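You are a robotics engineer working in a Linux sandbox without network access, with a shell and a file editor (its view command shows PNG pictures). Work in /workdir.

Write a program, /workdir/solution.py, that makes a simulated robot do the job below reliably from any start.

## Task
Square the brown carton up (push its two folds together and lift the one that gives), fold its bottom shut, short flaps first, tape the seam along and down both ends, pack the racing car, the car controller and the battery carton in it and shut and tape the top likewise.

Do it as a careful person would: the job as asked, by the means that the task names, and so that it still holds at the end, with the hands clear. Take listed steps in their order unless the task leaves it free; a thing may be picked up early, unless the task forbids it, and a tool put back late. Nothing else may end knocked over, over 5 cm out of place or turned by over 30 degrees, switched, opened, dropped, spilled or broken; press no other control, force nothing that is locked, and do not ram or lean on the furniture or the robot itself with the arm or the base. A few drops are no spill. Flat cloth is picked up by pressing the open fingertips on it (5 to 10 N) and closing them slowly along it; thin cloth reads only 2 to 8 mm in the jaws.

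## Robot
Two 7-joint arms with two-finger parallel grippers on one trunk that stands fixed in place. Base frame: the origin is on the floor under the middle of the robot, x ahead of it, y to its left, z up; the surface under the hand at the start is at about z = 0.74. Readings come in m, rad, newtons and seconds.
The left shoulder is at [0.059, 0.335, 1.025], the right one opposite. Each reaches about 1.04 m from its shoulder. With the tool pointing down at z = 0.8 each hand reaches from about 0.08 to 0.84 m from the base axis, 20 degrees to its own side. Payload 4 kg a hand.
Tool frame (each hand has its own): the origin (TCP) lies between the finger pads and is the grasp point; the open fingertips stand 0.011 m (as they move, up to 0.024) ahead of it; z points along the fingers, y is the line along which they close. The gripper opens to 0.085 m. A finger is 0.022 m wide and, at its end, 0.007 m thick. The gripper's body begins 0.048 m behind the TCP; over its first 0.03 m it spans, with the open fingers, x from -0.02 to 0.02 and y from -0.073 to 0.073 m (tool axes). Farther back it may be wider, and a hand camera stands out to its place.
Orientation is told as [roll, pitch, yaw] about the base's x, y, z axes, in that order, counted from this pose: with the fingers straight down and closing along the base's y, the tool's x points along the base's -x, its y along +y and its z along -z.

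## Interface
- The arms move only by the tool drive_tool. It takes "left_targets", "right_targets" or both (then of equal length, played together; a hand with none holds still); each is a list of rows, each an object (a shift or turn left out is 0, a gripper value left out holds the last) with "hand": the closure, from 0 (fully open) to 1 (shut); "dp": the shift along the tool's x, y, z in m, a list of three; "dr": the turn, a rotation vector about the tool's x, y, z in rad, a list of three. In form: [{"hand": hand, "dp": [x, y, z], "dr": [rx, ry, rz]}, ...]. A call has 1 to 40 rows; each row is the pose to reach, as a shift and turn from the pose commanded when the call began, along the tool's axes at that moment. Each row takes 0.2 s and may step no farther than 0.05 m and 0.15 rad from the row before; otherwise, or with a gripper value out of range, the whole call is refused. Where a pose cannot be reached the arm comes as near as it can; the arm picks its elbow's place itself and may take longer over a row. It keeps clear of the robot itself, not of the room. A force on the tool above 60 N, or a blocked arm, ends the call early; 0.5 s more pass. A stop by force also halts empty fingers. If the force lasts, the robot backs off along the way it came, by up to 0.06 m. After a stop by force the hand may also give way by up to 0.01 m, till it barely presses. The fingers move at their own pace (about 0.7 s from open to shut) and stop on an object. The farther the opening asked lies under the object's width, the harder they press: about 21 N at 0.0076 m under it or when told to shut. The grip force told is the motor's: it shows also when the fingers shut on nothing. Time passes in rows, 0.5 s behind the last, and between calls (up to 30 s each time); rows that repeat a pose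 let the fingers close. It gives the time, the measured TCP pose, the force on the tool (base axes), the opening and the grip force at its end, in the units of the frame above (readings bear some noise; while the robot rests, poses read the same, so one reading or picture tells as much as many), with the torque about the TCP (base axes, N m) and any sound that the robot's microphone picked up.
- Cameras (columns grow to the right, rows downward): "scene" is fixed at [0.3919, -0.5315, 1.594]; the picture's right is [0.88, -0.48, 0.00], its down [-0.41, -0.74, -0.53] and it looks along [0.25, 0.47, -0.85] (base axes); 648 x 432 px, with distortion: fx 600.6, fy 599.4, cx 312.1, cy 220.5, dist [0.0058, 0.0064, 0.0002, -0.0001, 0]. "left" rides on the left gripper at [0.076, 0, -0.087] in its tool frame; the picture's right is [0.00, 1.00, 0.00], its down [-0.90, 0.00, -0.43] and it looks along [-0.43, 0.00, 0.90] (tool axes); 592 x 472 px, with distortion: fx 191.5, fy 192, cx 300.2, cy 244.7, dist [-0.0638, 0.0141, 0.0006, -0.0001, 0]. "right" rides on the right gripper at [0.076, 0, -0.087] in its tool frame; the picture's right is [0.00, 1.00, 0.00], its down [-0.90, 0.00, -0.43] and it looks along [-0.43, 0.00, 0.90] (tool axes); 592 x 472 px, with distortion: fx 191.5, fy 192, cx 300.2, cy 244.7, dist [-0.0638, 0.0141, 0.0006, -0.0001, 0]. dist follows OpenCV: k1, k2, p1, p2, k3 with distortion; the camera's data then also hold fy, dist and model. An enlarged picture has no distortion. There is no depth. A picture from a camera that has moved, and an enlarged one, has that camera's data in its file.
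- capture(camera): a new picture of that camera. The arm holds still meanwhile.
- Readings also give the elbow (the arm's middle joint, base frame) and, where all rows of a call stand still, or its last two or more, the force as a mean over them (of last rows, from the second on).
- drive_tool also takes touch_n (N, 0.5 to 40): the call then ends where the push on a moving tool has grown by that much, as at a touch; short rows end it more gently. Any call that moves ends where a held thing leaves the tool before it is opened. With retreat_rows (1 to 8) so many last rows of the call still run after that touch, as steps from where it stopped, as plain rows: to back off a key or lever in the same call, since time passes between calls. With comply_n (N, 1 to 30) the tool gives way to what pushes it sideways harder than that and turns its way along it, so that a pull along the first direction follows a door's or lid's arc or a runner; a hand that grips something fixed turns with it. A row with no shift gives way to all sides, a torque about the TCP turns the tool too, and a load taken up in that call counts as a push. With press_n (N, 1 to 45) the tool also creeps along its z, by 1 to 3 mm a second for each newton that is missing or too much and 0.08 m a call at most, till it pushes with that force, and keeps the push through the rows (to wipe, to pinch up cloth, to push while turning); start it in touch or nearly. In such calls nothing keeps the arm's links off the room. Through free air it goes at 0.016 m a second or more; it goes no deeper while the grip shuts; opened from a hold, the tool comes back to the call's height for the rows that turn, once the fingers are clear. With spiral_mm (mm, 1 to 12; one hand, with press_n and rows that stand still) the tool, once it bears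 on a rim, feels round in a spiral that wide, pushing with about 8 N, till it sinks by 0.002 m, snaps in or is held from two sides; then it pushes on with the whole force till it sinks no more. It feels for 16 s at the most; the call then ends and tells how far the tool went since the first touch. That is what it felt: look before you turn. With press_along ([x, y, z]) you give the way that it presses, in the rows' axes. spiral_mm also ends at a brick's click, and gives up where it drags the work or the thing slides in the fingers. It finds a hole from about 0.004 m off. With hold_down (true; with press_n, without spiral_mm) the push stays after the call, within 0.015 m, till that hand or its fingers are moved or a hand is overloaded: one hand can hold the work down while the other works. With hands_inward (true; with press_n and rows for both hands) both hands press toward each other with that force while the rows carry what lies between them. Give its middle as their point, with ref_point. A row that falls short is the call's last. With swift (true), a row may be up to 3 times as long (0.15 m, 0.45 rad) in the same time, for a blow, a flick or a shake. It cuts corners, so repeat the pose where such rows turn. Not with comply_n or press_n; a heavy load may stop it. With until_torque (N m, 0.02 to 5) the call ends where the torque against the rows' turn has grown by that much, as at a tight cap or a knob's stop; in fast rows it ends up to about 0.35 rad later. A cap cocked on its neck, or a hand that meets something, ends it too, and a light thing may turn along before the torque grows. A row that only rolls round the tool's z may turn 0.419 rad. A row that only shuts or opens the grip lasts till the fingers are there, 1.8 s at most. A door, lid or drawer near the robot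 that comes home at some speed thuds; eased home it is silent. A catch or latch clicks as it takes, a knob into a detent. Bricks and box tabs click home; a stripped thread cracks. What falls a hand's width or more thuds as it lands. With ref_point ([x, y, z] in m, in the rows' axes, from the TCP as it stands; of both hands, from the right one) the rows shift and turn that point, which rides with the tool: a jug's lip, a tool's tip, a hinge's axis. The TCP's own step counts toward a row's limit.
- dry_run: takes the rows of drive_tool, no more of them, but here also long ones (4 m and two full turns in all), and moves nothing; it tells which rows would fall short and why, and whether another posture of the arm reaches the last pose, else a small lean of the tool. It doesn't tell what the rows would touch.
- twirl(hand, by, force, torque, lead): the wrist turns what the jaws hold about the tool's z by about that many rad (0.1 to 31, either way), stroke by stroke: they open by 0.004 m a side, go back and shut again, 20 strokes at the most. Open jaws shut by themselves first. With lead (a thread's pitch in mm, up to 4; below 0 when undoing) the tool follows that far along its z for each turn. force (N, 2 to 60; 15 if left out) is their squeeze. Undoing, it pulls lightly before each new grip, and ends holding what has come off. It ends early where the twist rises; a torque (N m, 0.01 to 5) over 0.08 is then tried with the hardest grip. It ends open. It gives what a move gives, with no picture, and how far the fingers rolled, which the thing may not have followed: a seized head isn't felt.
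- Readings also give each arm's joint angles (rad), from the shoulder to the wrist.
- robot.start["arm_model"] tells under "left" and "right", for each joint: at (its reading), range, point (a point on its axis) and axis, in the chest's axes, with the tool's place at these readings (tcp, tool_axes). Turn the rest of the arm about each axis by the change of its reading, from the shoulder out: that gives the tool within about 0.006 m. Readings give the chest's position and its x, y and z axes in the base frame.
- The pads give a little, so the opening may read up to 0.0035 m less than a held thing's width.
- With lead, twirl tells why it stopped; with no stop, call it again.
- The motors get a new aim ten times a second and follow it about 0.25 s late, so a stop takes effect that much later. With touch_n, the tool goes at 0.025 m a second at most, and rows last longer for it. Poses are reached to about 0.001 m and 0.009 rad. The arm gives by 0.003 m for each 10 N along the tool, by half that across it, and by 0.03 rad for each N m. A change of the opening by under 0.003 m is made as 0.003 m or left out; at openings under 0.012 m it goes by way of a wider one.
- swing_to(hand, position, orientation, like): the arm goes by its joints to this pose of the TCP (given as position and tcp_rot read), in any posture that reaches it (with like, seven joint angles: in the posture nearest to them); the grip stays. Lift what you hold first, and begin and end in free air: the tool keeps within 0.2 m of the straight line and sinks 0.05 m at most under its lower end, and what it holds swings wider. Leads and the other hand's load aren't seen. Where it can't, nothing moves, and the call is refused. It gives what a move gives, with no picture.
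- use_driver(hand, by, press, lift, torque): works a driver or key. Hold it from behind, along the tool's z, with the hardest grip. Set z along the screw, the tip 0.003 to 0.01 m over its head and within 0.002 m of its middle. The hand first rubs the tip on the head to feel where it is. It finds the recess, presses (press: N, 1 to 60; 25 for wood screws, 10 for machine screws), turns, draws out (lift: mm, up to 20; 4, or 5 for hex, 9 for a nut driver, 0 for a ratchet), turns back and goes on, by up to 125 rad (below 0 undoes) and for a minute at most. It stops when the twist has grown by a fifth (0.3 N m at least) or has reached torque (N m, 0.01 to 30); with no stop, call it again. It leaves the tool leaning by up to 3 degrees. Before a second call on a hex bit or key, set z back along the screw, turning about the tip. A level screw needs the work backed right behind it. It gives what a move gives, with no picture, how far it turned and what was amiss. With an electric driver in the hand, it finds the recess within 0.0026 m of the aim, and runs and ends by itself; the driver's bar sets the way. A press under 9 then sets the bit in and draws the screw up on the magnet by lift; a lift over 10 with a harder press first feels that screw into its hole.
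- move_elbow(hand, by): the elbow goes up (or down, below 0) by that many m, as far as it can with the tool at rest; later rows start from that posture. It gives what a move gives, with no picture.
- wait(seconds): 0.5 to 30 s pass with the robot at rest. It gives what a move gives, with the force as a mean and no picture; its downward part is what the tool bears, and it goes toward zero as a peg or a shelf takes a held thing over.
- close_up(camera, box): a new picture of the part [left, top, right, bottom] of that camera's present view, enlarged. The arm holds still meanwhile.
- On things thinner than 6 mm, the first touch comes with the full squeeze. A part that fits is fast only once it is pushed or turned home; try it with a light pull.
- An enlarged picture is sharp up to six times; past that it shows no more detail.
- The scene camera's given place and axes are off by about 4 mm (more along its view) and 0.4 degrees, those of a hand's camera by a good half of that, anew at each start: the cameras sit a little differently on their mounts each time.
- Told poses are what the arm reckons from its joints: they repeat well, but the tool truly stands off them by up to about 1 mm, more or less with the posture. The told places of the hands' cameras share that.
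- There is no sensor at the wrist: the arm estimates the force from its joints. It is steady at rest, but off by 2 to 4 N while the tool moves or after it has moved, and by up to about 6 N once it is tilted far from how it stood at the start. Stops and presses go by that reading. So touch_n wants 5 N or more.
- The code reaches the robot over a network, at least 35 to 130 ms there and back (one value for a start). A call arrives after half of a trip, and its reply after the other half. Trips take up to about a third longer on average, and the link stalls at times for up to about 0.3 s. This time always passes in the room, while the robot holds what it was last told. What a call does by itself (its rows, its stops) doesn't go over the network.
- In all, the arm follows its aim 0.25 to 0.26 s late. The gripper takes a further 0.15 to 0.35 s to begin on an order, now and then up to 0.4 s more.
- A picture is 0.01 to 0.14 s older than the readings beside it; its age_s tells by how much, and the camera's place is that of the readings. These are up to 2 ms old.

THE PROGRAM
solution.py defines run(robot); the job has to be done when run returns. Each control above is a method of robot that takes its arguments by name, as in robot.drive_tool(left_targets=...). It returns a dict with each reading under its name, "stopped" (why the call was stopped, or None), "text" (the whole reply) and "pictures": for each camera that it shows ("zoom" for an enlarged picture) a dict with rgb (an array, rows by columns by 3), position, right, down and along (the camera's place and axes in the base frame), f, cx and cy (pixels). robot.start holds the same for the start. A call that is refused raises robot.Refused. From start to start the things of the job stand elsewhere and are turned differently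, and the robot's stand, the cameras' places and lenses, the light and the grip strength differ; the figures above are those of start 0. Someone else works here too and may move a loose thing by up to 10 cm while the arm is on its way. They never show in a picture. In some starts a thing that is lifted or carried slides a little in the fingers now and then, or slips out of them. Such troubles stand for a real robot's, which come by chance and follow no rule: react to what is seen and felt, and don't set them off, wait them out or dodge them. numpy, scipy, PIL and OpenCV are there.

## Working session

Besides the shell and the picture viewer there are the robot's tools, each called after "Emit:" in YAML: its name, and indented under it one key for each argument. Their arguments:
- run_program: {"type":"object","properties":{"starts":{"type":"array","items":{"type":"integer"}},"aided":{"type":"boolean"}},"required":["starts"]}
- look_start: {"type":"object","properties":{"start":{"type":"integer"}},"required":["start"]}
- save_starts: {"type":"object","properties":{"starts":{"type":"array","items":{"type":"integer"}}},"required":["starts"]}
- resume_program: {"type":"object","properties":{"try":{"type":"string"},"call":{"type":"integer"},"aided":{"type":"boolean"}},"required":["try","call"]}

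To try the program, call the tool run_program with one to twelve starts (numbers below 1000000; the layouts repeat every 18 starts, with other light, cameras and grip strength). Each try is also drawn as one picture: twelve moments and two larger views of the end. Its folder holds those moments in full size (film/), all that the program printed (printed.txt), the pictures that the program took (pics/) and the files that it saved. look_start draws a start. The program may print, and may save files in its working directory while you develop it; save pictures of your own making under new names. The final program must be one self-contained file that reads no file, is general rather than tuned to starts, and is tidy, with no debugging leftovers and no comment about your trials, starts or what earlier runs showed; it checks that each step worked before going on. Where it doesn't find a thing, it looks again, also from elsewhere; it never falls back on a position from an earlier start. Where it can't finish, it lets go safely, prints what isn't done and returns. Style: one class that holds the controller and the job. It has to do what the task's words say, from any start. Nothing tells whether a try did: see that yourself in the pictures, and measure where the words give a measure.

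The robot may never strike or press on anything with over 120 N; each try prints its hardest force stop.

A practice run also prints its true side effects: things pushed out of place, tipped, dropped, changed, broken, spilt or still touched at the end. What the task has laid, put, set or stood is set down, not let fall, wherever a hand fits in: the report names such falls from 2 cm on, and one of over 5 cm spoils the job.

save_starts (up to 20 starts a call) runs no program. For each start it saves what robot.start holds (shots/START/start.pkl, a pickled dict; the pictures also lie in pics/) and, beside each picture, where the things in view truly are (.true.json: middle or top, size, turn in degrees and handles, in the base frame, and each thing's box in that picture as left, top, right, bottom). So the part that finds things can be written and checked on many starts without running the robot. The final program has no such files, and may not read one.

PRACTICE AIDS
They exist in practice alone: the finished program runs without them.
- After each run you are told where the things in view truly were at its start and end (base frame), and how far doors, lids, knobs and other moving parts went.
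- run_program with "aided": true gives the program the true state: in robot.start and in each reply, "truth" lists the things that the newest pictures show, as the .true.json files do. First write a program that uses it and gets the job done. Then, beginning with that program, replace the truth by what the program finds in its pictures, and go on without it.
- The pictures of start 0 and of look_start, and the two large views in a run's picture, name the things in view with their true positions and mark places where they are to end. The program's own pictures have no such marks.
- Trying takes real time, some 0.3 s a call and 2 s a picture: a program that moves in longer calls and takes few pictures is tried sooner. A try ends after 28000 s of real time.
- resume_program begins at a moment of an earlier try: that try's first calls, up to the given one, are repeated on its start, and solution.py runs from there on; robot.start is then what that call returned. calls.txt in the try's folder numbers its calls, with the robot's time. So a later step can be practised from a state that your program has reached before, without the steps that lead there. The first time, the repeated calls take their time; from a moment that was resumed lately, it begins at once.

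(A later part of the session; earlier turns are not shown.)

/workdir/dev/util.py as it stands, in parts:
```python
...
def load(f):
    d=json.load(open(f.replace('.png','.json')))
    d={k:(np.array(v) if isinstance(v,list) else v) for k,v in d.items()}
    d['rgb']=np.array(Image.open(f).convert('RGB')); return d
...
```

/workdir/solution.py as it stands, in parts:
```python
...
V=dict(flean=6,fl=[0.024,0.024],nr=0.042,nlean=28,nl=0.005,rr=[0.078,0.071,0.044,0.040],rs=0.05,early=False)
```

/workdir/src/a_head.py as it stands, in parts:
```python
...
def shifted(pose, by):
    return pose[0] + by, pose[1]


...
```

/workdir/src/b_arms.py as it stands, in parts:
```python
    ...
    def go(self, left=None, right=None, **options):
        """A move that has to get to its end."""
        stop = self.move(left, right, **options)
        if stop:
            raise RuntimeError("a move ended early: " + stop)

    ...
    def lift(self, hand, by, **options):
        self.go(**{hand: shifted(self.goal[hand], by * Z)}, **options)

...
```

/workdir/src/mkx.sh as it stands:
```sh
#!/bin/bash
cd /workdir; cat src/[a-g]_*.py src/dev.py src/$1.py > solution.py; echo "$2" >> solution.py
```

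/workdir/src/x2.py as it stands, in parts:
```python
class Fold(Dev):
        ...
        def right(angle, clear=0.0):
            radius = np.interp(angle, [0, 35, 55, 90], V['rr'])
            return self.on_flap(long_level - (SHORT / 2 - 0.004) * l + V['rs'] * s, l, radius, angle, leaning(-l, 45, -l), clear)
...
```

```bash
cd /workdir; cat src/g_job.py src/dev.py src/x2.py src/x3.py
```

```text
    # ------------------------------------------------------------------ the job

    def clear_goods(self):
        """Move the goods to the left, the nearest one first and farthest."""
        if not self.places:
            self.survey()
        waiting = {name: self.places[name] or self.find(name) for name in GOODS if name not in self.parked}
        for name in sorted(waiting, key=waiting.get):
            self.park(name, PARKING[len(self.parked)])
            self.parked.append(name)
        self.retire("left")

    def open_carton(self):
        place = self.look_for_carton("flat", self.places.setdefault("carton", (0.53, -0.24, 45)), 90)
        if place is None:
            self.find_carton("lying")
            return
        for _ in range(4):
            if self.near(place, FLAT_PLACE, 0.025, 8, 360):
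                break
            self.slide_flat(place)
            self.places["carton"] = FLAT_PLACE
            place = self.find_carton("flat", spread=50)
        else:
            raise RuntimeError("the flat carton does not slide")
        self.square_up(place)
        self.places["carton"] = (*(place[:2] + SHORT / 2 * heading(place[2])[:2]), place[2])
        self.find_carton("lying")

    def stand_carton(self):
        place = self.look_for_carton("lying", self.places["carton"])
        if place:
            self.stand_up(place)
            self.places["carton"] = (*WORK_PLACE[:2], place[2])
        self.find_carton("standing")

    def fold(self, height, before, after):
        place = self.find_carton(before)
        for _ in range(4):
            if self.near(place, WORK_PLACE, 0.01, 3):
                break
            self.drag_by_flap(place, height)
            self.retire("left")
            self.places["carton"] = WORK_PLACE
            place = self.find_carton(before)
        else:
            raise RuntimeError("the carton does not come to the work place")
        self.fold_flaps(place, height)
        self.find_carton(after, held=True)

    def tape(self, height, shape):
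        place = self.places["carton"]
        seam = self.frame(place, height + (DEEP + BOARD) / 2)
        if not self.tape_laid:
            self.hold_flaps(place, height)
            self.take_gun()
            self.tape_far_wall(seam)
            self.tape_top(seam)
            self.tape_near_wall(seam)
            self.return_gun()
        self.lift("left", max(1.0 - self.goal["left"][0][2], 0))
        self.retire("left")
        if self.places["tape gun"] != self.gun_home:
            self.take_gun()
            self.return_gun()
        self.tape_laid = False
        if not self.is_taped(self.frame(self.find_carton(shape), seam[0][2])):
            raise RuntimeError("the tape does not cover the seam and both ends")

    def turn(self):
        place = self.look_for_carton("bottom up", self.places["carton"])
        if place:
            self.turn_over(place)
            self.places["carton"] = WORK_PLACE
        self.retire(*HANDS)
        self.find_carton("open")

    def fill(self):
        """Pack the goods one by one till all of them show in the carton."""
        for _ in range(len(GOODS) + 2):
            carton = self.find_carton("open")
            packed = self.see_packed(self.picture("right"), carton)
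            if len(packed) == len(GOODS):
                return
            self.pack(next(name for name in GOODS if name not in packed), carton)
        raise RuntimeError("not all the goods show in the carton")

    def let_go(self, hands):
        """Set down what the hands carry and draw them back clear of the work."""
        for hand in hands:
            try:
                if hand == "right" and hand in self.loads:
                    self.lift(hand, max(ON_FLAPS + 0.26 - self.goal[hand][0][2], 0))
                    self.return_gun()
                elif hand in self.loads:
                    self.put_back()
            except RuntimeError as trouble:
                print("While letting go:", trouble)
            if self.loads.pop(hand, None):
                self.move(**{hand: shifted(self.goal[hand], (TABLE - self.goal[hand][0][2]) * Z)}, step=0.01, touch_n=8)
        self.move(jaws={hand: min(self.opening(hand) + 0.02, JAWS) for hand in hands})
        self.move(**{hand: shifted(self.goal[hand], -0.03 * self.goal[hand][1][:, 2]) for hand in hands}, step=0.01)
        self.move(**{hand: shifted(self.goal[hand], max(1.08 - self.goal[hand][0][2], 0) * Z) for hand in hands})
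        try:
            self.retire(*hands)
        except (RuntimeError, self.robot.Refused) as trouble:
            print("While drawing back:", trouble)

    def attempt(self, step, tries, hands=HANDS):
        """Do a step, letting go with some hands and beginning it anew where it goes wrong."""
        for _ in range(tries):
            try:
                step()
                return True
            except (RuntimeError, self.robot.Refused) as trouble:
                print("Trouble:", trouble)
                self.let_go(hands)
        return False

    def steps(self):
        return [
            ("clear the work place", self.clear_goods, 10),
            ("square the carton up", self.open_carton, 4),
            ("stand it on end", self.stand_carton, 3),
            ("fold its bottom", partial(self.fold, ON_FLAPS, "standing", "bottom up"), 3),
            ("tape its bottom", partial(self.tape, ON_FLAPS, "bottom up"), 6, ["right"]),
            ("turn it over", self.turn, 3),
            ("pack the goods", self.fill, 10),
            ("fold its top", partial(self.fold, ON_BOTTOM, "open", "shut"), 3),
            ("tape its top", partial(self.tape, ON_BOTTOM, "shut"), 6, ["right"]),
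        ]

    def do_job(self):
        steps = self.steps()
        while steps and self.attempt(*steps[0][1:]):
            del steps[0]
        self.let_go(HANDS)
        print("Not done: " + ", ".join(step[0] for step in steps) if steps else "The carton is packed and taped.")


import pickle,traceback,time
np.set_printoptions(precision=1, suppress=True, linewidth=170)
def _err(p,t,per=180): return 'None' if p is None else '?' if t is None else str(np.array([(p[0]-t[0])*1e3,(p[1]-t[1])*1e3,wrap(p[2]-t[2],per)]))
def _fmt(p): return 'None' if p is None else '%.3f %.3f %.0f'%tuple(p[:3])
class Dev(Packer):
    log=[]; moves=[]; heard_log=[]; T={}; all={}; out=open('dev.txt','w'); misfit=score=scale=0; support=slit=taped=''
    def say(s,*a): print('t%.0f'%s.state['t'],*a,file=s.out,flush=True)
    def picture(s,cam):
        r=s.robot.capture(camera=cam); t=r.get('truth') or []; s.T={x['name']:x for x in (t['things'] if isinstance(t,dict) else t)}
        s.all=dict(s.all,**s.T); pic=r['pictures'][cam]
        s.log.append(dict(cam=cam,pic=dict(pic,rgb=cv2.imencode('.png',pic['rgb'])[1]),truth=s.T,t=s.state['t'],tag='',pose={h:s.pose(h) for h in HANDS},w={h:s.opening(h) for h in HANDS},mount=s.mounts.get(cam),tint=s.table_tints.get(cam),places=dict(s.places),slip=s.gun_slip))
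        return s.developed(cam,pic) if cam in HANDS else pic
    def note(s,tag):
        s.say('  ',tag,'L',s.force('left'),'R',s.force('right'),'w %.1f %.1f'%(s.opening('left')*1e3,s.opening('right')*1e3),' '.join(x[7:] for x in s.heard_log)); s.heard_log.clear()
    def drive(s,rows,jaws,options):
        stop=Packer.drive(s,rows,jaws,options); s.heard_log+=[l for l in s.state['text'].split('\n') if l.startswith('heard')]
        where=[(f.name,f.lineno) for f in traceback.extract_stack() if f.name in vars(Packer) and f.name not in ('drive','move','go','reach','travel','lift','grip','lower')][-1:]
        s.moves.append(dict(t=s.state['t'],rows=rows,q={h:s.joints(h) for h in HANDS},F={h:s.force(h) for h in HANDS},pose={h:s.pose(h) for h in HANDS},w={h:s.opening(h) for h in HANDS},stop=stop,text=s.state['text'],where=where))
        if stop: s.say('  STOP',where,stop[:150 if 'held' not in stop else 45])
        return stop
    def xy(s,n): t=s.T.get(n); return t and (t['centre'][0],t['centre'][1],t['yaw'])
    def tag(s,x): s.log[-1]['tag']=x; return '#%d'%(len(s.log)-1)
    def see_good(s,picture,name):
        p=Packer.see_good(s,picture,name); s.say('see',s.tag(name),name,_fmt(p),'err',_err(p,s.xy(name)),'mis %.1f'%(s.misfit*1e3),'' if p is None or p[3]==GOODS[name]['size'] else p[3]); return p
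    def see_gun(s,picture):
        p=Packer.see_gun(s,picture); s.say('see',s.tag('gun'),'gun',_fmt(p),'err',_err(p,s.xy('red tape gun')),'mis %.1f'%(s.misfit*1e3)); return p
    def lies_at(s,picture,name,place):
        r=Packer.lies_at(s,picture,name,place); s.say('hover',s.tag('hover '+name),name,r,'err',_err(place,s.xy(name if name in GOODS else 'red tape gun'))); return r
    def see_gun_in_hand(s,picture):
        r=Packer.see_gun_in_hand(s,picture); g=s.T.get('red tape gun'); p,R=s.pose('right'); tr=''
        if g and r is not None:
            c=R.T@(np.array(g['centre'])-p); o,G=gun_in_hand(r-(r if s.gun_seat is None else s.gun_seat)); u=unit(R.T@(np.array(g['centre'])-g['handles'][0]))
            tr='err %s true beta %.1f'%((o-c)*1e3,math.degrees(math.atan2(u[2],u[0]))-16)
        s.say('inhand',s.tag('inhand'),None if r is None else r*[1e3,1e3,1],'mis %.1f'%s.misfit,tr); return r
    def see_tape(s,picture,seam,end):
        r=Packer.see_tape(s,picture,seam,end); s.log[-1]['seam']=seam,end; s.say('tape',s.tag('tape'),end,r,np.round(s.taped*100)); return r
    def see_packed(s,picture,place):
        r=Packer.see_packed(s,picture,place); s.tag('packed'); return r
    def true_carton(s,shape):
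        t=s.T.get('brown carton back wall'); A=np.array; s.th=s.cz=0
        if t is None: return None
        if shape=='flat':
            ax=t['axis']; d=unit([ax[1],-ax[0],0]); c=A(t['pivot'])+0.205*d; return (c[0],c[1],bearing(d))
        a=unit(t['axis']); P=A(t['pivot']); v=A(t['centre'])-P
        d=Rotation.from_rotvec(a*0.00175/0.12).as_matrix()@unit(v-a*(v@a)); th=180-t['now']
        u=-cos(th)*d+sin(th)*np.cross(d,a); C=P+0.12*d-0.085*u; s.th=th; s.cz=C[2]
        return (C[0],C[1],bearing(d))
    def see_carton(s,picture,shape,guess,spread):
        s.slit=''; p,sure=Packer.see_carton(s,picture,shape,guess,spread); s.log[-1]['guess']=guess,spread
        s.say('see',s.tag(shape),shape,_fmt(p),sure,'err',_err(p,s.true_carton(shape),360 if shape=='flat' else 180),'sc %.2f'%s.score,s.support,'%.1f'%s.scale,np.round(s.slit,2).tolist() if shape=='flat' else 'wall %.0f z %.3f'%(s.th,s.cz),
              ' '.join('%s%s=%.0f'%(n.split()[2][0],n.split()[3][0],t['now']) for n,t in sorted(s.T.items()) if 'flap' in n and abs(t['now'])>1.5 and abs(t['now']-90)>1.5))
        return p,sure
    def attempt(s,step,tries,hands=HANDS):
        def wrapped():
            s.say('STEP',getattr(step,'func',step).__name__)
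            try: step()
            except (RuntimeError,s.robot.Refused) as e:
                s.say('TROUBLE',e,[(f.name,f.lineno) for f in traceback.extract_tb(e.__traceback__)][1:-1]); print('t%.0f'%s.state['t'],end=' '); s.picture('scene'); s.tag('trouble'); raise
        return Packer.attempt(s,wrapped,min(tries,s.tries),hands)
    tries=10
    def steps(s): return Packer.steps(s)[FIRST:LAST]
def run(robot):
    s=Dev(robot)
    try:
        for k,v in SET.items(): setattr(s,k,v)
        s.do_job(); print('t%.0f'%s.state['t'])
    finally:
        pickle.dump(s.log,open('log.pkl','wb')); pickle.dump(s.moves,open('moves.pkl','wb'))
class Fold(Dev):
    def probe(s,tag):
        s.picture('scene'); t=s.true_carton('x'); m,S,L=s.frame(s.place,0); f=lambda v:np.array([v@S,v@L,v[2]])
        fl=' '.join('%s%s=%.0f'%(n.split()[2][0],n.split()[3][0],x['now']) for n,x in sorted(s.T.items()) if 'flap' in n and abs(x['now'])>1.5)
        d=f(np.array([t[0],t[1],0])-m)*1e3 if t else np.zeros(3)
        print('%-6s box %5.1f %5.1f %5.1f z%.1f w%.0f'%(tag,d[0],d[1],wrap(t[2]-s.place[2],180) if t else 0,(s.cz-s.h)*1e3,s.th),fl,'L',f(s.force('left')),'R',f(s.force('right')))
    def fold_flaps(self, place, height):
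        middle, s, l = self.frame(place, height); self.place=place; self.h=height; P=self.probe
        short_level, long_level = middle + (DEEP / 2 - BOARD) * Z, middle + DEEP / 2 * Z
        def far(angle, clear=0.0):
            tool = leaning(l, np.interp(angle,[0,60],[11,V['flean']]), -l)
            return self.on_flap(short_level + LONG / 2 * s + np.interp(angle,[0,90],V['fl']) * l, -s, 0.071, angle, tool, clear, JAWS)
        def near(angle, clear=0.0):
            angle = np.interp(angle, [-4, 25, 55, 75], [-4, 25, 73, 93])
            radius = np.interp(angle, [30, 90], [0.069, V['nr']])
            tool = leaning(-s, np.interp(angle,[0,90],[20,V['nlean']]), heading(place[2] - 130))
            return self.on_flap(short_level - LONG / 2 * s + V['nl'] * l, s, radius, angle, tool, clear)
        def right(angle, clear=0.0):
            radius = np.interp(angle, [0, 35, 55, 90], V['rr'])
            return self.on_flap(long_level - (SHORT / 2 - 0.004) * l + V['rs'] * s, l, radius, angle, leaning(-l, 45, -l), clear)
        def left(angle, clear=0.0):
            radius = np.interp(angle, [0, 60], [0.076, 0.0565])
            return self.on_flap(long_level + SHORT / 2 * l - 0.06 * s, -l, radius, angle, leaning(-s, 20, -s), clear, 0.05)
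        angles = np.linspace(-4, 90, 21)
        self.reach(shifted(far(0, 0.025), 0.04 * Z), shifted(near(0, 0.025), 0.06 * Z), jaws={"left": JAWS, "right": 0})
        self.lower(far(0, 0.02), near(0, 0.02)); P('start')
        self.go([far(angle) for angle in angles[:10]], [near(angle) for angle in angles[:10]]); P('s38')
        self.go([far(angle) for angle in angles[10:]], [near(angle) for angle in angles[10:]]); P('s90')
        self.go(far(90, -0.003))
        self.go(right=[shifted(self.goal["right"], 0.04 * Z - 0.015 * s), shifted(self.goal["right"], 0.13 * Z - 0.03 * s)]); P('up')
        self.go(right=[shifted(right(0, 0.05), 0.05 * Z - 0.08 * s), right(0, 0.03)])
        for a,b in ((0,5),(5,9),(9,13),(13,17)):
            self.go(right=[right(angle) for angle in angles[a:b]]); P('r%.0f'%angles[b-1])
        if V['early']: self.lift("left", 0.13); P('lift')
        self.go(right=[right(angle) for angle in angles[17:]] + [right(90, -0.009)], step=0.006); P('r90')
        if not V['early']: self.lift("left", 0.13); P('lift')
        self.reach(shifted(left(0, 0.028), 0.04 * Z), jaws={"left": 0.05})
        self.go(left(0, 0.025), step=0.025)
        for a,b in ((0,7),(7,14),(14,21)):
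            self.go([left(angle) for angle in angles[a:b]]); P('l%.0f'%angles[b-1])
        self.hold_flaps(place, height); P('held')
        self.go(right=[shifted(self.goal["right"], 0.02 * Z), shifted(self.goal["right"], 0.1 * Z - 0.08 * l)]); P('end')
def run(robot):
    s=Fold(robot)
    try:
        s.picture('scene'); t=s.true_carton('x'); h=ON_FLAPS if s.cz>0.84 else ON_BOTTOM
        s.fold_flaps((t[0],t[1],wrap(t[2],180)),h)
    finally: pickle.dump(s.moves,open('moves.pkl','wb'))
def probe(s,tag):
    s.picture('right'); g=s.T.get('red tape gun'); p,R=s.pose('right')
    if not g: print(tag,'unseen',s.opening('right')); return
    c=np.array(g['centre']); h=np.array(g['handles'][0]); u=unit(c-h)
    print('%-7s tcp'%tag,p*1e3,'handle in tool',R.T@(h-p)*1e3,'dist %.0f'%(np.linalg.norm(h-p)*1e3),'dip %.0f'%math.degrees(math.asin(-u[2])),'tilt',g['tilt'],'foot %.0f'%(g['foot_top_z'][0]*1e3-740),'F',s.force('right'),'w%.1f'%(s.opening('right')*1e3))
def run(robot):
    s=Dev(robot)
    try:
        probe(s,'0'); pose=s.goal['right']
        for k in range(1,7):
            s.go(right=shifted(pose,0.051*k*Z),step=0.02); probe(s,'up')
        s.wait(4); probe(s,'wait')
        p,R=s.goal['right']
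        for k in (15,30,45):
            s.go(right=(p,spin(Y,k)@R)); probe(s,'tilt')
        s.wait(4); probe(s,'wait')
    finally:
        pickle.dump(s.log,open('log.pkl','wb')); pickle.dump(s.moves,open('moves.pkl','wb'))
```

```bash
cd /workdir; tail -3 solution.py; for r in 14 15; do echo == $r; grep -n -E "STEP|TROUBLE|r90|presses|standing|bottom up|open|shut" runs/065_start$r/dev.txt | cut -c1-200 | head -30; done; sed -n 90,104p runs/065_start14/calls.txt | cut -c1-150
```

```text
        s.fold_flaps((t[0],t[1],wrap(t[2],180)),h)
    finally: pickle.dump(s.moves,open('moves.pkl','wb'))
V=dict(flean=6,fl=[0.024,0.024],nr=0.042,nlean=28,nl=0.005,rr=[0.078,0.071,0.044,0.040],rs=0.05,early=False)
== 14
1:t0 STEP clear_goods
26:t88 STEP open_carton
33:t155 STEP stand_carton
37:t184 see #15 standing 0.504 -0.137 88 True err [1.4 2.4 0.2] sc 1.48 [ 5. 11. 12. 12.] 0.4 wall 90 z 0.876 
38:t184 STEP fold
39:t185 see #16 standing 0.504 -0.138 88 True err [1.6 2.1 0.1] sc 1.48 [ 6. 11. 12. 12.] 0.5 wall 90 z 0.876 
41:t213 see #17 standing 0.497 -0.140 19 True err [-0.9  0.7  0.2] sc 1.47 [12. 12. 12. 12.] 2.1 wall 89 z 0.876 
42:t238    r90 L [-0.2  2.3  3.4] R [ 4.9 -3.6  2.9] w 85.2 0.0 
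43:t240    presses L [ 0.  -0.2  1.3] R [-0.1  1.6  0.4] w 85.2 0.0 
44:t240 TROUBLE the right hand does not bear on the flaps [('fold', 1309), ('fold_flaps', 1009)]
45:t248 STEP fold
46:t251 see #19 standing 0.497 -0.074 29 False err [27.4 16.9  0.2] sc 0.89 [ 0.  3. 10. 11.] -0.1 wall 88 z 0.876 lb=54 rb=54
47:t252 see #20 standing 0.497 -0.074 29 False err [27.5 17.1  0.2] sc 0.89 [ 0.  4. 10. 11.] 0.3 wall 88 z 0.876 lb=54 rb=54
48:t259 see #21 standing 0.439 -0.101 28 True err [-30.5 -10.6  -0.8] sc 1.07 [ 4.  6. 11. 11.] 1.0 wall 88 z 0.876 lb=54 rb=54
50:t291 see #22 standing 0.489 -0.141 19 True err [-40.6 -11.    0.2] sc 1.06 [ 4. 11. 11. 12.] 1.6 wall 88 z 0.876 lb=54 rb=54
52:t322 see #23 standing 0.459 -0.151 18 True err [-79.2 -25.   -0.8] sc 1.07 [ 4.  8.  9. 11.] 1.7 wall 88 z 0.876 lb=54 rb=54
54:t353 see #24 standing 0.477 -0.118 0 False err [-100.8   -5.4  -18.3] sc 1.01 [ 4.  5.  8. 10.] -0.7 wall 88 z 0.876 lb=54 rb=54
55:t354 see #25 standing 0.465 -0.119 1 False err [-113.4   -5.8  -18.2] sc 1.02 [ 4.  4. 10. 10.] -0.6 wall 88 z 0.876 lb=54 rb=54
56:t360 see #26 standing 0.702 0.025 90 True err [123.8 137.7  71. ] sc 1.03 [7. 7. 8. 9.] 0.7 wall 88 z 0.876 lb=54 rb=54
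58:t393 see #27 standing 0.594 -0.132 26 True err [11.8  6.7 -0.6] sc 0.98 [ 1. 12. 12. 12.] 1.2 wall 88 z 0.876 lb=54 rb=54
59:t394 see #28 standing 0.514 -0.172 26 True err [-68.6 -33.2  -1.4] sc 1.02 [ 3.  9. 10. 11.] -0.0 wall 88 z 0.876 lb=54 rb=54
60:t400 see #29 standing 0.648 -0.059 89 True err [65.2 79.4 62.2] sc 1.08 [8. 8. 9. 9.] 1.5 wall 88 z 0.876 lb=54 rb=54
61:t400 TROUBLE the carton does not come to the work place []
62:t406 STEP fold
63:t409 see #31 standing 0.635 -0.174 75 False err [ 52.7 -35.3  47.7] sc 1.05 [4. 5. 6. 7.] 0.5 wall 88 z 0.876 lb=54 rb=54
64:t410 see #32 standing 0.635 -0.174 75 False err [ 52.8 -35.9  47.6] sc 1.04 [4. 5. 6. 7.] 0.2 wall 88 z 0.876 lb=54 rb=54
65:t416 see #33 standing 0.726 0.058 91 False err [143.5 195.9  63.8] sc 1.08 [5. 6. 8. 9.] 0.5 wall 88 z 0.876 lb=54 rb=54
66:t422 see #34 standing 0.642 -0.157 73 False err ? sc 1.16 [5. 6. 7. 8.] -0.4 wall 0 z 0.000 lb=54 rb=54
67:t428 see #35 standing 0.726 0.052 87 False err [143.7 190.7  60. ] sc 1.09 [ 4.  7.  7. 11.] -0.9 wall 88 z 0.876 lb=54 rb=54
68:t428 TROUBLE the carton is not to be seen standing [('fold', 1299)]
== 15
1:t0 STEP clear_goods
24:t64 TROUBLE a move ended early: the car controller slipped out of the fingers [('clear_goods', 1270), ('park', 1231)]
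25:t71 STEP clear_goods
40:t121 STEP open_carton
47:t188 STEP stand_carton
51:t219 see #25 standing 0.502 -0.141 86 True err [-0.1 -1.1  0.7] sc 1.47 [10. 12. 12. 12.] -1.1 wall 90 z 0.876 ft=2
52:t219 STEP fold
53:t220 see #26 standing 0.502 -0.141 86 True err [-0.4 -1.4  0.8] sc 1.48 [ 9. 12. 12. 12.] -1.1 wall 90 z 0.876 ft=2
55:t241 see #27 standing 0.500 -0.140 19 True err [-0.5 -0.5  0. ] sc 1.48 [12. 12. 12. 12.] -0.2 wall 90 z 0.876 
56:t268    r90 L [-1.5  1.9  6.4] R [ 1.8 -3.6  6.4] w 85.2 0.0 
57:t270    presses L [ 1.1 -0.3  1.3] R [-0.8  0.7  2.2] w 85.2 0.0 
58:t270 TROUBLE the right hand does not bear on the flaps [('fold', 1309), ('fold_flaps', 1009)]
59:t277 STEP fold
60:t281 see #29 standing 0.441 -0.105 28 False err [-28.5 -13.1  -1.2] sc 0.87 [ 0.  3. 10. 11.] -0.9 wall 88 z 0.876 bb=2 ft=2 lb=54 rb=55
61:t282 see #30 standing 0.441 -0.105 28 False err [-28.3 -13.4  -1.2] sc 0.87 [ 1.  3. 10. 11.] -0.9 wall 88 z 0.876 bb=2 ft=2 lb=54 rb=55
62:t288 see #31 standing 0.440 -0.104 28 True err [-29.7 -12.1  -0.7] sc 1.00 [ 3.  6. 10. 11.] -0.6 wall 88 z 0.876 bb=2 ft=2 lb=54 rb=55
64:t306 see #32 standing 0.490 -0.142 19 True err [-39.5 -12.8  -0.3] sc 1.10 [ 3. 10. 12. 12.] -0.4 wall 88 z 0.876 bb=2 lb=54 rb=54
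66:t324 see #33 standing 0.460 -0.152 18 True err [-79.3 -26.5  -0.4] sc 1.14 [ 2.  8. 10. 12.] -0.2 wall 88 z 0.876 lb=54 rb=54
68:t342 see #34 standing 0.526 -0.130 19 True err [-52.2 -16.9   0.3] sc 1.03 [ 3. 10. 10. 11.] -0.3 wall 88 z 0.876 lb=54 rb=53
70:t360 see #35 standing 0.472 -0.149 19 True err [-82.3 -27.2   0. ] sc 1.11 [ 4.  8. 12. 12.] 0.1 wall 89 z 0.876 lb=54 rb=53
71:t360 TROUBLE the carton does not come to the work place []
72:t366 STEP fold
73:t370 see #37 standing 0.562 -0.117 19 True err [7.  4.  0.5] sc 1.10 [ 2. 12. 12. 12.] -0.3 wall 89 z 0.876 lb=54 rb=53
74:t371 see #38 standing 0.584 -0.110 19 True err [29.3 11.3  0.4] sc 1.08 [ 4. 11. 12. 12.] 0.1 wall 89 z 0.876 lb=54 rb=53
76:t390 see #39 standing 0.446 -0.157 19 True err [-24.1  -7.1   0.1] sc 1.06 [ 1. 11. 11. 12.] 0.2 wall 89 z 0.876 lb=54 rb=53
77:t392 see #40 standing 0.431 -0.163 19 True err [-39.  -12.7   0.3] sc 1.15 [ 3. 10. 11. 11.] 0.2 wall 89 z 0.876 lb=54 rb=53
79:t410 see #41 standing 0.458 -0.152 18 True err [-78.8 -25.1  -1. ] sc 1.12 [ 2.  8. 10. 12.] -0.6 wall 88 z 0.876 lb=54 rb=53
81:t428 see #42 standing 0.524 -0.131 19 True err [-51.2 -17.7  -0.1] sc 1.03 [ 2. 10. 11. 11.] -0.0 wall 88 z 0.876 lb=54 rb=53
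83:t447 see #43 standing 0.472 -0.149 19 True err [-81.3 -27.2   0.1] sc 1.12 [ 2.  8. 11. 12.] 0.2 wall 89 z 0.876 lb=54 rb=53
84:t447 TROUBLE the carton does not come to the work place []
90 197.1 s drive_tool
91 198.4 s drive_tool
92 199.4 s drive_tool
93 207.9 s drive_tool
94 208.9 s drive_tool
95 213.2 s drive_tool
96 213.2 s capture
97 220.2 s drive_tool
98 223.1 s drive_tool
99 227.9 s drive_tool
100 228.6 s drive_tool
101 230.1 s drive_tool
102 233.3 s drive_tool
103 238.4 s drive_tool
104 239.9 s drive_tool
```

Emit:
resume_program:
  try: "065_start14"
  call: 96
  aided: true

```text
start 14: the program crashed; ended at 256 s after 33 calls; force stops 0; side effects: parcel back bottom is still touched; picture: runs/066_start14/film.png
truly, at the start (base frame, m): racing car middle [0.476, -0.004, 0.758], turned 29.0 degrees; brown carton inside top [0.485, -0.299, 0.828], turned -137.0 degrees; car controller middle [0.72, 0.024, 0.756], turned -158.0 degrees; battery carton middle [0.691, -0.064, 0.766], turned 147.0 degrees; brown carton back wall middle [0.392, -0.448, 0.752], turned to 178.0 degrees (shut 90.0, open 0.0); brown carton back top flap middle [0.457, -0.516, 0.752], turned to 0.0 degrees (shut 90.0, open 0.0); brown carton back bottom flap middle [0.328, -0.38, 0.752], turned to 0.0 degrees (shut 90.0, open 0.0); brown carton right bottom flap middle [0.305, -0.407, 0.745], turned to -0.0 degrees (shut 90.0, open 0.0); brown carton left wall middle [0.541, -0.307, 0.749], turned to 2.0 degrees (shut 90.0, open 0.0); brown carton front top flap middle [0.58, -0.4, 0.742], turned to 0.0 degrees (shut 90.0, open 0.0); brown carton left top flap middle [0.603, -0.373, 0.749], turned to 0.0 degrees (shut 90.0, open 0.0); brown carton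 front bottom flap middle [0.451, -0.263, 0.742], turned to 0.0 degrees (shut 90.0, open 0.0); spoiler middle [0.565, 0.155, 0.771], turned -90.0 degrees; brown carton left bottom flap middle [0.479, -0.242, 0.749], turned to 0.0 degrees (shut 90.0, open 0.0); red tape gun middle [0.571, -0.628, 0.769], turned 25.0 degrees; lamp bar middle [0.52, 0.228, 0.76], turned -90.0 degrees
truly, at the end (base frame, m): brown carton middle [0.403, -0.039, 0.892], turned -139.0 degrees; racing car middle [0.378, 0.49, 0.758], turned 0.0 degrees; car controller middle [0.374, 0.311, 0.756], turned 0.0 degrees; battery carton middle [0.375, 0.399, 0.766], turned 0.0 degrees; brown carton back bottom flap middle [0.516, -0.173, 0.969], turned to 10.0 degrees (shut 90.0, open 0.0); brown carton right bottom flap middle [0.403, -0.162, 0.937], turned to 80.1 degrees (shut 90.0, open 0.0); brown carton back wall middle [0.515, -0.171, 0.875], turned to 90.8 degrees (shut 90.0, open 0.0); brown carton left bottom flap middle [0.524, -0.057, 0.943], turned to 72.3 degrees (shut 90.0, open 0.0); brown carton front bottom flap middle [0.409, -0.046, 0.986], turned to -1.2 degrees (shut 90.0, open 0.0); brown carton right wall middle [0.367, -0.185, 0.884], turned to 89.2 degrees (shut 90.0, open 0.0); brown carton left wall middle [0.551, -0.026, 0.884], turned to 89.2 degrees (shut 90.0, open 0.0); brown carton back top flap middle [0.506, -0.162, 0.782], turned to 4.9 degrees (shut 90.0, open 0.0); brown carton right top flap middle [0.362, -0.178, 0.794], turned to 1.2 degrees (shut 90.0, open 0.0); brown carton left top flap middle [0.546, -0.019, 0.794], turned to -0.5 degrees (shut 90.0, open 0.0); brown carton front top flap middle [0.399, -0.034, 0.799], turned to 3.6 degrees (shut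 90.0, open 0.0); carton leaflet middle [0.856, -0.289, 0.873], turned -92.0 degrees
truly, parts that move: brown carton back wall turns from 90 (shut) to 0 (open) degrees: 178 at the start, 45.8 to 178 on the way, 90.8 at the end; brown carton back top flap turns from 90 (shut) to 0 (open) degrees: 0 at the start, -5.5 to 16.6 on the way, 4.9 at the end; brown carton back bottom flap turns from 90 (shut) to 0 (open) degrees: 0 at the start, -1.4 to 44 on the way, 10 at the end; brown carton right bottom flap turns from 90 (shut) to 0 (open) degrees: -0 at the start, -0 to 90.8 on the way, 80.1 at the end; brown carton left wall turns from 90 (shut) to 0 (open) degrees: 2 at the start, 2 to 134.2 on the way, 89.2 at the end; brown carton front top flap turns from 90 (shut) to 0 (open) degrees: 0 at the start, 0 to 15.6 on the way, 3.6 at the end; brown carton left top flap turns from 90 (shut) to 0 (open) degrees: 0 at the start, -0.5 to 0.1 on the way, -0.5 at the end; brown carton front bottom flap turns from 90 (shut) to 0 (open) degrees: 0 at the start, -1.5 to 0.1 on the way, -1.2 at the end
start  box   0.0   0.0   0.0 z0.0 w89  L [ 0.9  0.7 -1.4] R [ 1.6 -0.8  0.4]
s38    box  -0.8  -2.0  -0.1 z0.0 w93 lb=34 rb=45 L [5.3 0.4 3.1] R [-2.   0.6  5. ]
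s90    box  -0.1   2.2  -1.1 z0.0 w92 ft=2 lb=88 rb=89 L [0.1 0.3 4.2] R [0.4 0.3 4.5]
up     box  -0.1   2.2  -1.1 z0.0 w92 lb=90 rb=90 L [2.7 1.6 3.6] R [ 0.  -0.2  1. ]
r15    box   0.4   5.7  -0.9 z0.0 w92 bb=13 ft=4 lb=90 rb=91 L [1.6 3.8 4. ] R [ 1.3 -5.1  3.4]
r34    box  -0.5  20.2   1.5 z-1.2 w90 bb=18 ft=9 lb=90 rb=91 L [1.3 3.8 3.4] R [ 0.3 -4.6  2.9]
r52    box   0.1  24.3   1.5 z-1.2 w90 bb=30 ft=11 lb=90 rb=90 L [1.5 3.8 3.2] R [ 0.2 -3.8  6.1]
r71    box  -0.9  24.3   2.0 z-1.2 w90 bb=44 ft=11 lb=90 rb=90 L [1.5 3.8 2.8] R [-1.  -1.6  8.9]
r90    box  -0.5  31.6   2.0 z-1.2 w90 bb=44 bt=-6 ft=16 lb=89 rb=90 L [-0.6  6.6  5. ] R [-0.7 -6.3 25.5]
lift   box  -2.1  60.0   4.1 z0.0 w89 bb=17 ft=4 lb=79 rb=85 L [ 0.4 -2.   0.3] R [-0.1  0.3 -1.2]
l24    box  -3.1  59.9   4.5 z0.0 w89 bb=16 ft=4 lb=78 rb=84 L [ 3.5  0.6 -1.1] R [ 1.   0.2 -1.9]
l57    box  -8.9  53.4   9.4 z2.0 w89 bb=10 ft=4 lb=72 rb=80 L [ 1.2  2.2 17.5] R [ 0.6 -2.  -1.6]
l90    box -21.0  43.4  19.6 z0.4 w89 bb=10 bt=17 ft=4 lb=72 rb=80 L [ 3.   3.5 37.8] R [ 1.  -2.3 -2. ]
Traceback (most recent call last):
  File "solution.py", line 1516, in run
    s.fold_flaps((t[0],t[1],wrap(t[2],180)),h)
    ~~~~~~~~~~~~^^^^^^^^^^^^^^^^^^^^^^^^^^^^^^
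  File "solution.py", line 1510, in fold_flaps
    self.hold_flaps(place, height); P('held')
    ~~~~~~~~~~~~~~~^^^^^^^^^^^^^^^
  File "solution.py", line 969, in hold_flaps
    self.lift("left", pose[0][2] - self.goal["left"][0][2], step=0.004)
    ~~~~~~~~~^^^^^^^^^^^^^^^^^^^^^^^^^^^^^^^^^^^^^^^^^^^^^^^^^^^^^^^^^^
  File "solution.py", line 326, in lift
    self.go(**{hand: shifted(self.goal[hand], by * Z)}, **options)
    ~~~~~~~^^^^^^^^^^^^^^^^^^^^^^^^^^^^^^^^^^^^^^^^^^^^^^^^^^^^^^^
  File "solution.py", line 317, in go
    raise RuntimeError("a move ended early: " + stop)
RuntimeError: a move ended early: stopped in row 4 (left hand): the arm was blocked (hand on something outside); the commanded pose is now the measured one
```

```bash
cd /workdir
python3 - <<'E'
import pickle
L=pickle.load(open('runs/065_start14/log.pkl','rb'))
for n,t in L[17]['truth'].items():
    if 'carton' in n: print(n,{k:v for k,v in t.items() if k in('size','centre','pivot','now','foot_top_z')})
E
python3 - <<'E'
s=open('/workdir/src/x2.py').read()
s=s.replace("radius = np.interp(angle, [0, 35, 55, 90], V['rr'])","radius = np.interp(angle, V['ra'], V['rr'])")
s=s.replace("""        self.go(right=[shifted(right(0, 0.05), 0.05 * Z - 0.08 * s), right(0, 0.03)])
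        for a,b in ((0,5),(5,9),(9,13),(13,17)):
""","""        a0=V['ra'][0]
        self.go(right=[shifted(right(0, 0.05), 0.05 * Z - 0.08 * s), shifted(right(a0), 0.015 * Z-0.03*l), shifted(right(a0), 0.012 * Z)]); P('above')
        keep=angles; angles=np.linspace(a0,90,21)
        self.go(right=right(a0),step=0.005); P('on')
        for a,b in ((0,3),(3,6),(6,9),(9,13),(13,17)):
""")
s=s.replace("""        if not V['early']: self.lift("left", 0.13); P('lift')
""","""        if not V['early']: self.lift("left", 0.13); P('lift')
        angles=keep
""")
open('/workdir/src/x2.py','w').write(s)
E
src/mkx.sh x2 "V=dict(flean=6,fl=[0.024,0.024],nr=0.042,nlean=28,nl=0.005,ra=[5,35,55,90],rr=[0.088,0.076,0.044,0.040],rs=0.05,early=False)"
```

```text
brown carton {'centre': [0.47, -0.058, 0.876], 'size': [0.24, 0.101, 0.004], 'foot_top_z': [0.826, 0.927]}
brown carton inside {'size': [0.228, 0.158]}
battery carton {'centre': [0.375, 0.399, 0.766], 'size': [0.06, 0.032, 0.053], 'foot_top_z': [0.74, 0.793]}
brown carton back bottom flap {'centre': [0.525, -0.223, 0.97], 'pivot': [0.525, -0.223, 0.927], 'now': 0.0}
brown carton left bottom flap {'centre': [0.612, -0.101, 0.966], 'pivot': [0.612, -0.101, 0.923], 'now': 0.0}
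brown carton right bottom flap {'centre': [0.382, -0.18, 0.966], 'pivot': [0.382, -0.18, 0.923], 'now': 0.0}
brown carton front bottom flap {'centre': [0.47, -0.058, 0.97], 'pivot': [0.47, -0.058, 0.927], 'now': -0.0}
brown carton back wall {'centre': [0.525, -0.223, 0.876], 'pivot': [0.411, -0.26, 0.876], 'now': 90.7}
brown carton left wall {'centre': [0.612, -0.101, 0.876], 'pivot': [0.638, -0.183, 0.876], 'now': 89.3}
brown carton right wall {'centre': [0.382, -0.181, 0.876], 'pivot': [0.357, -0.099, 0.876], 'now': 89.3}
```

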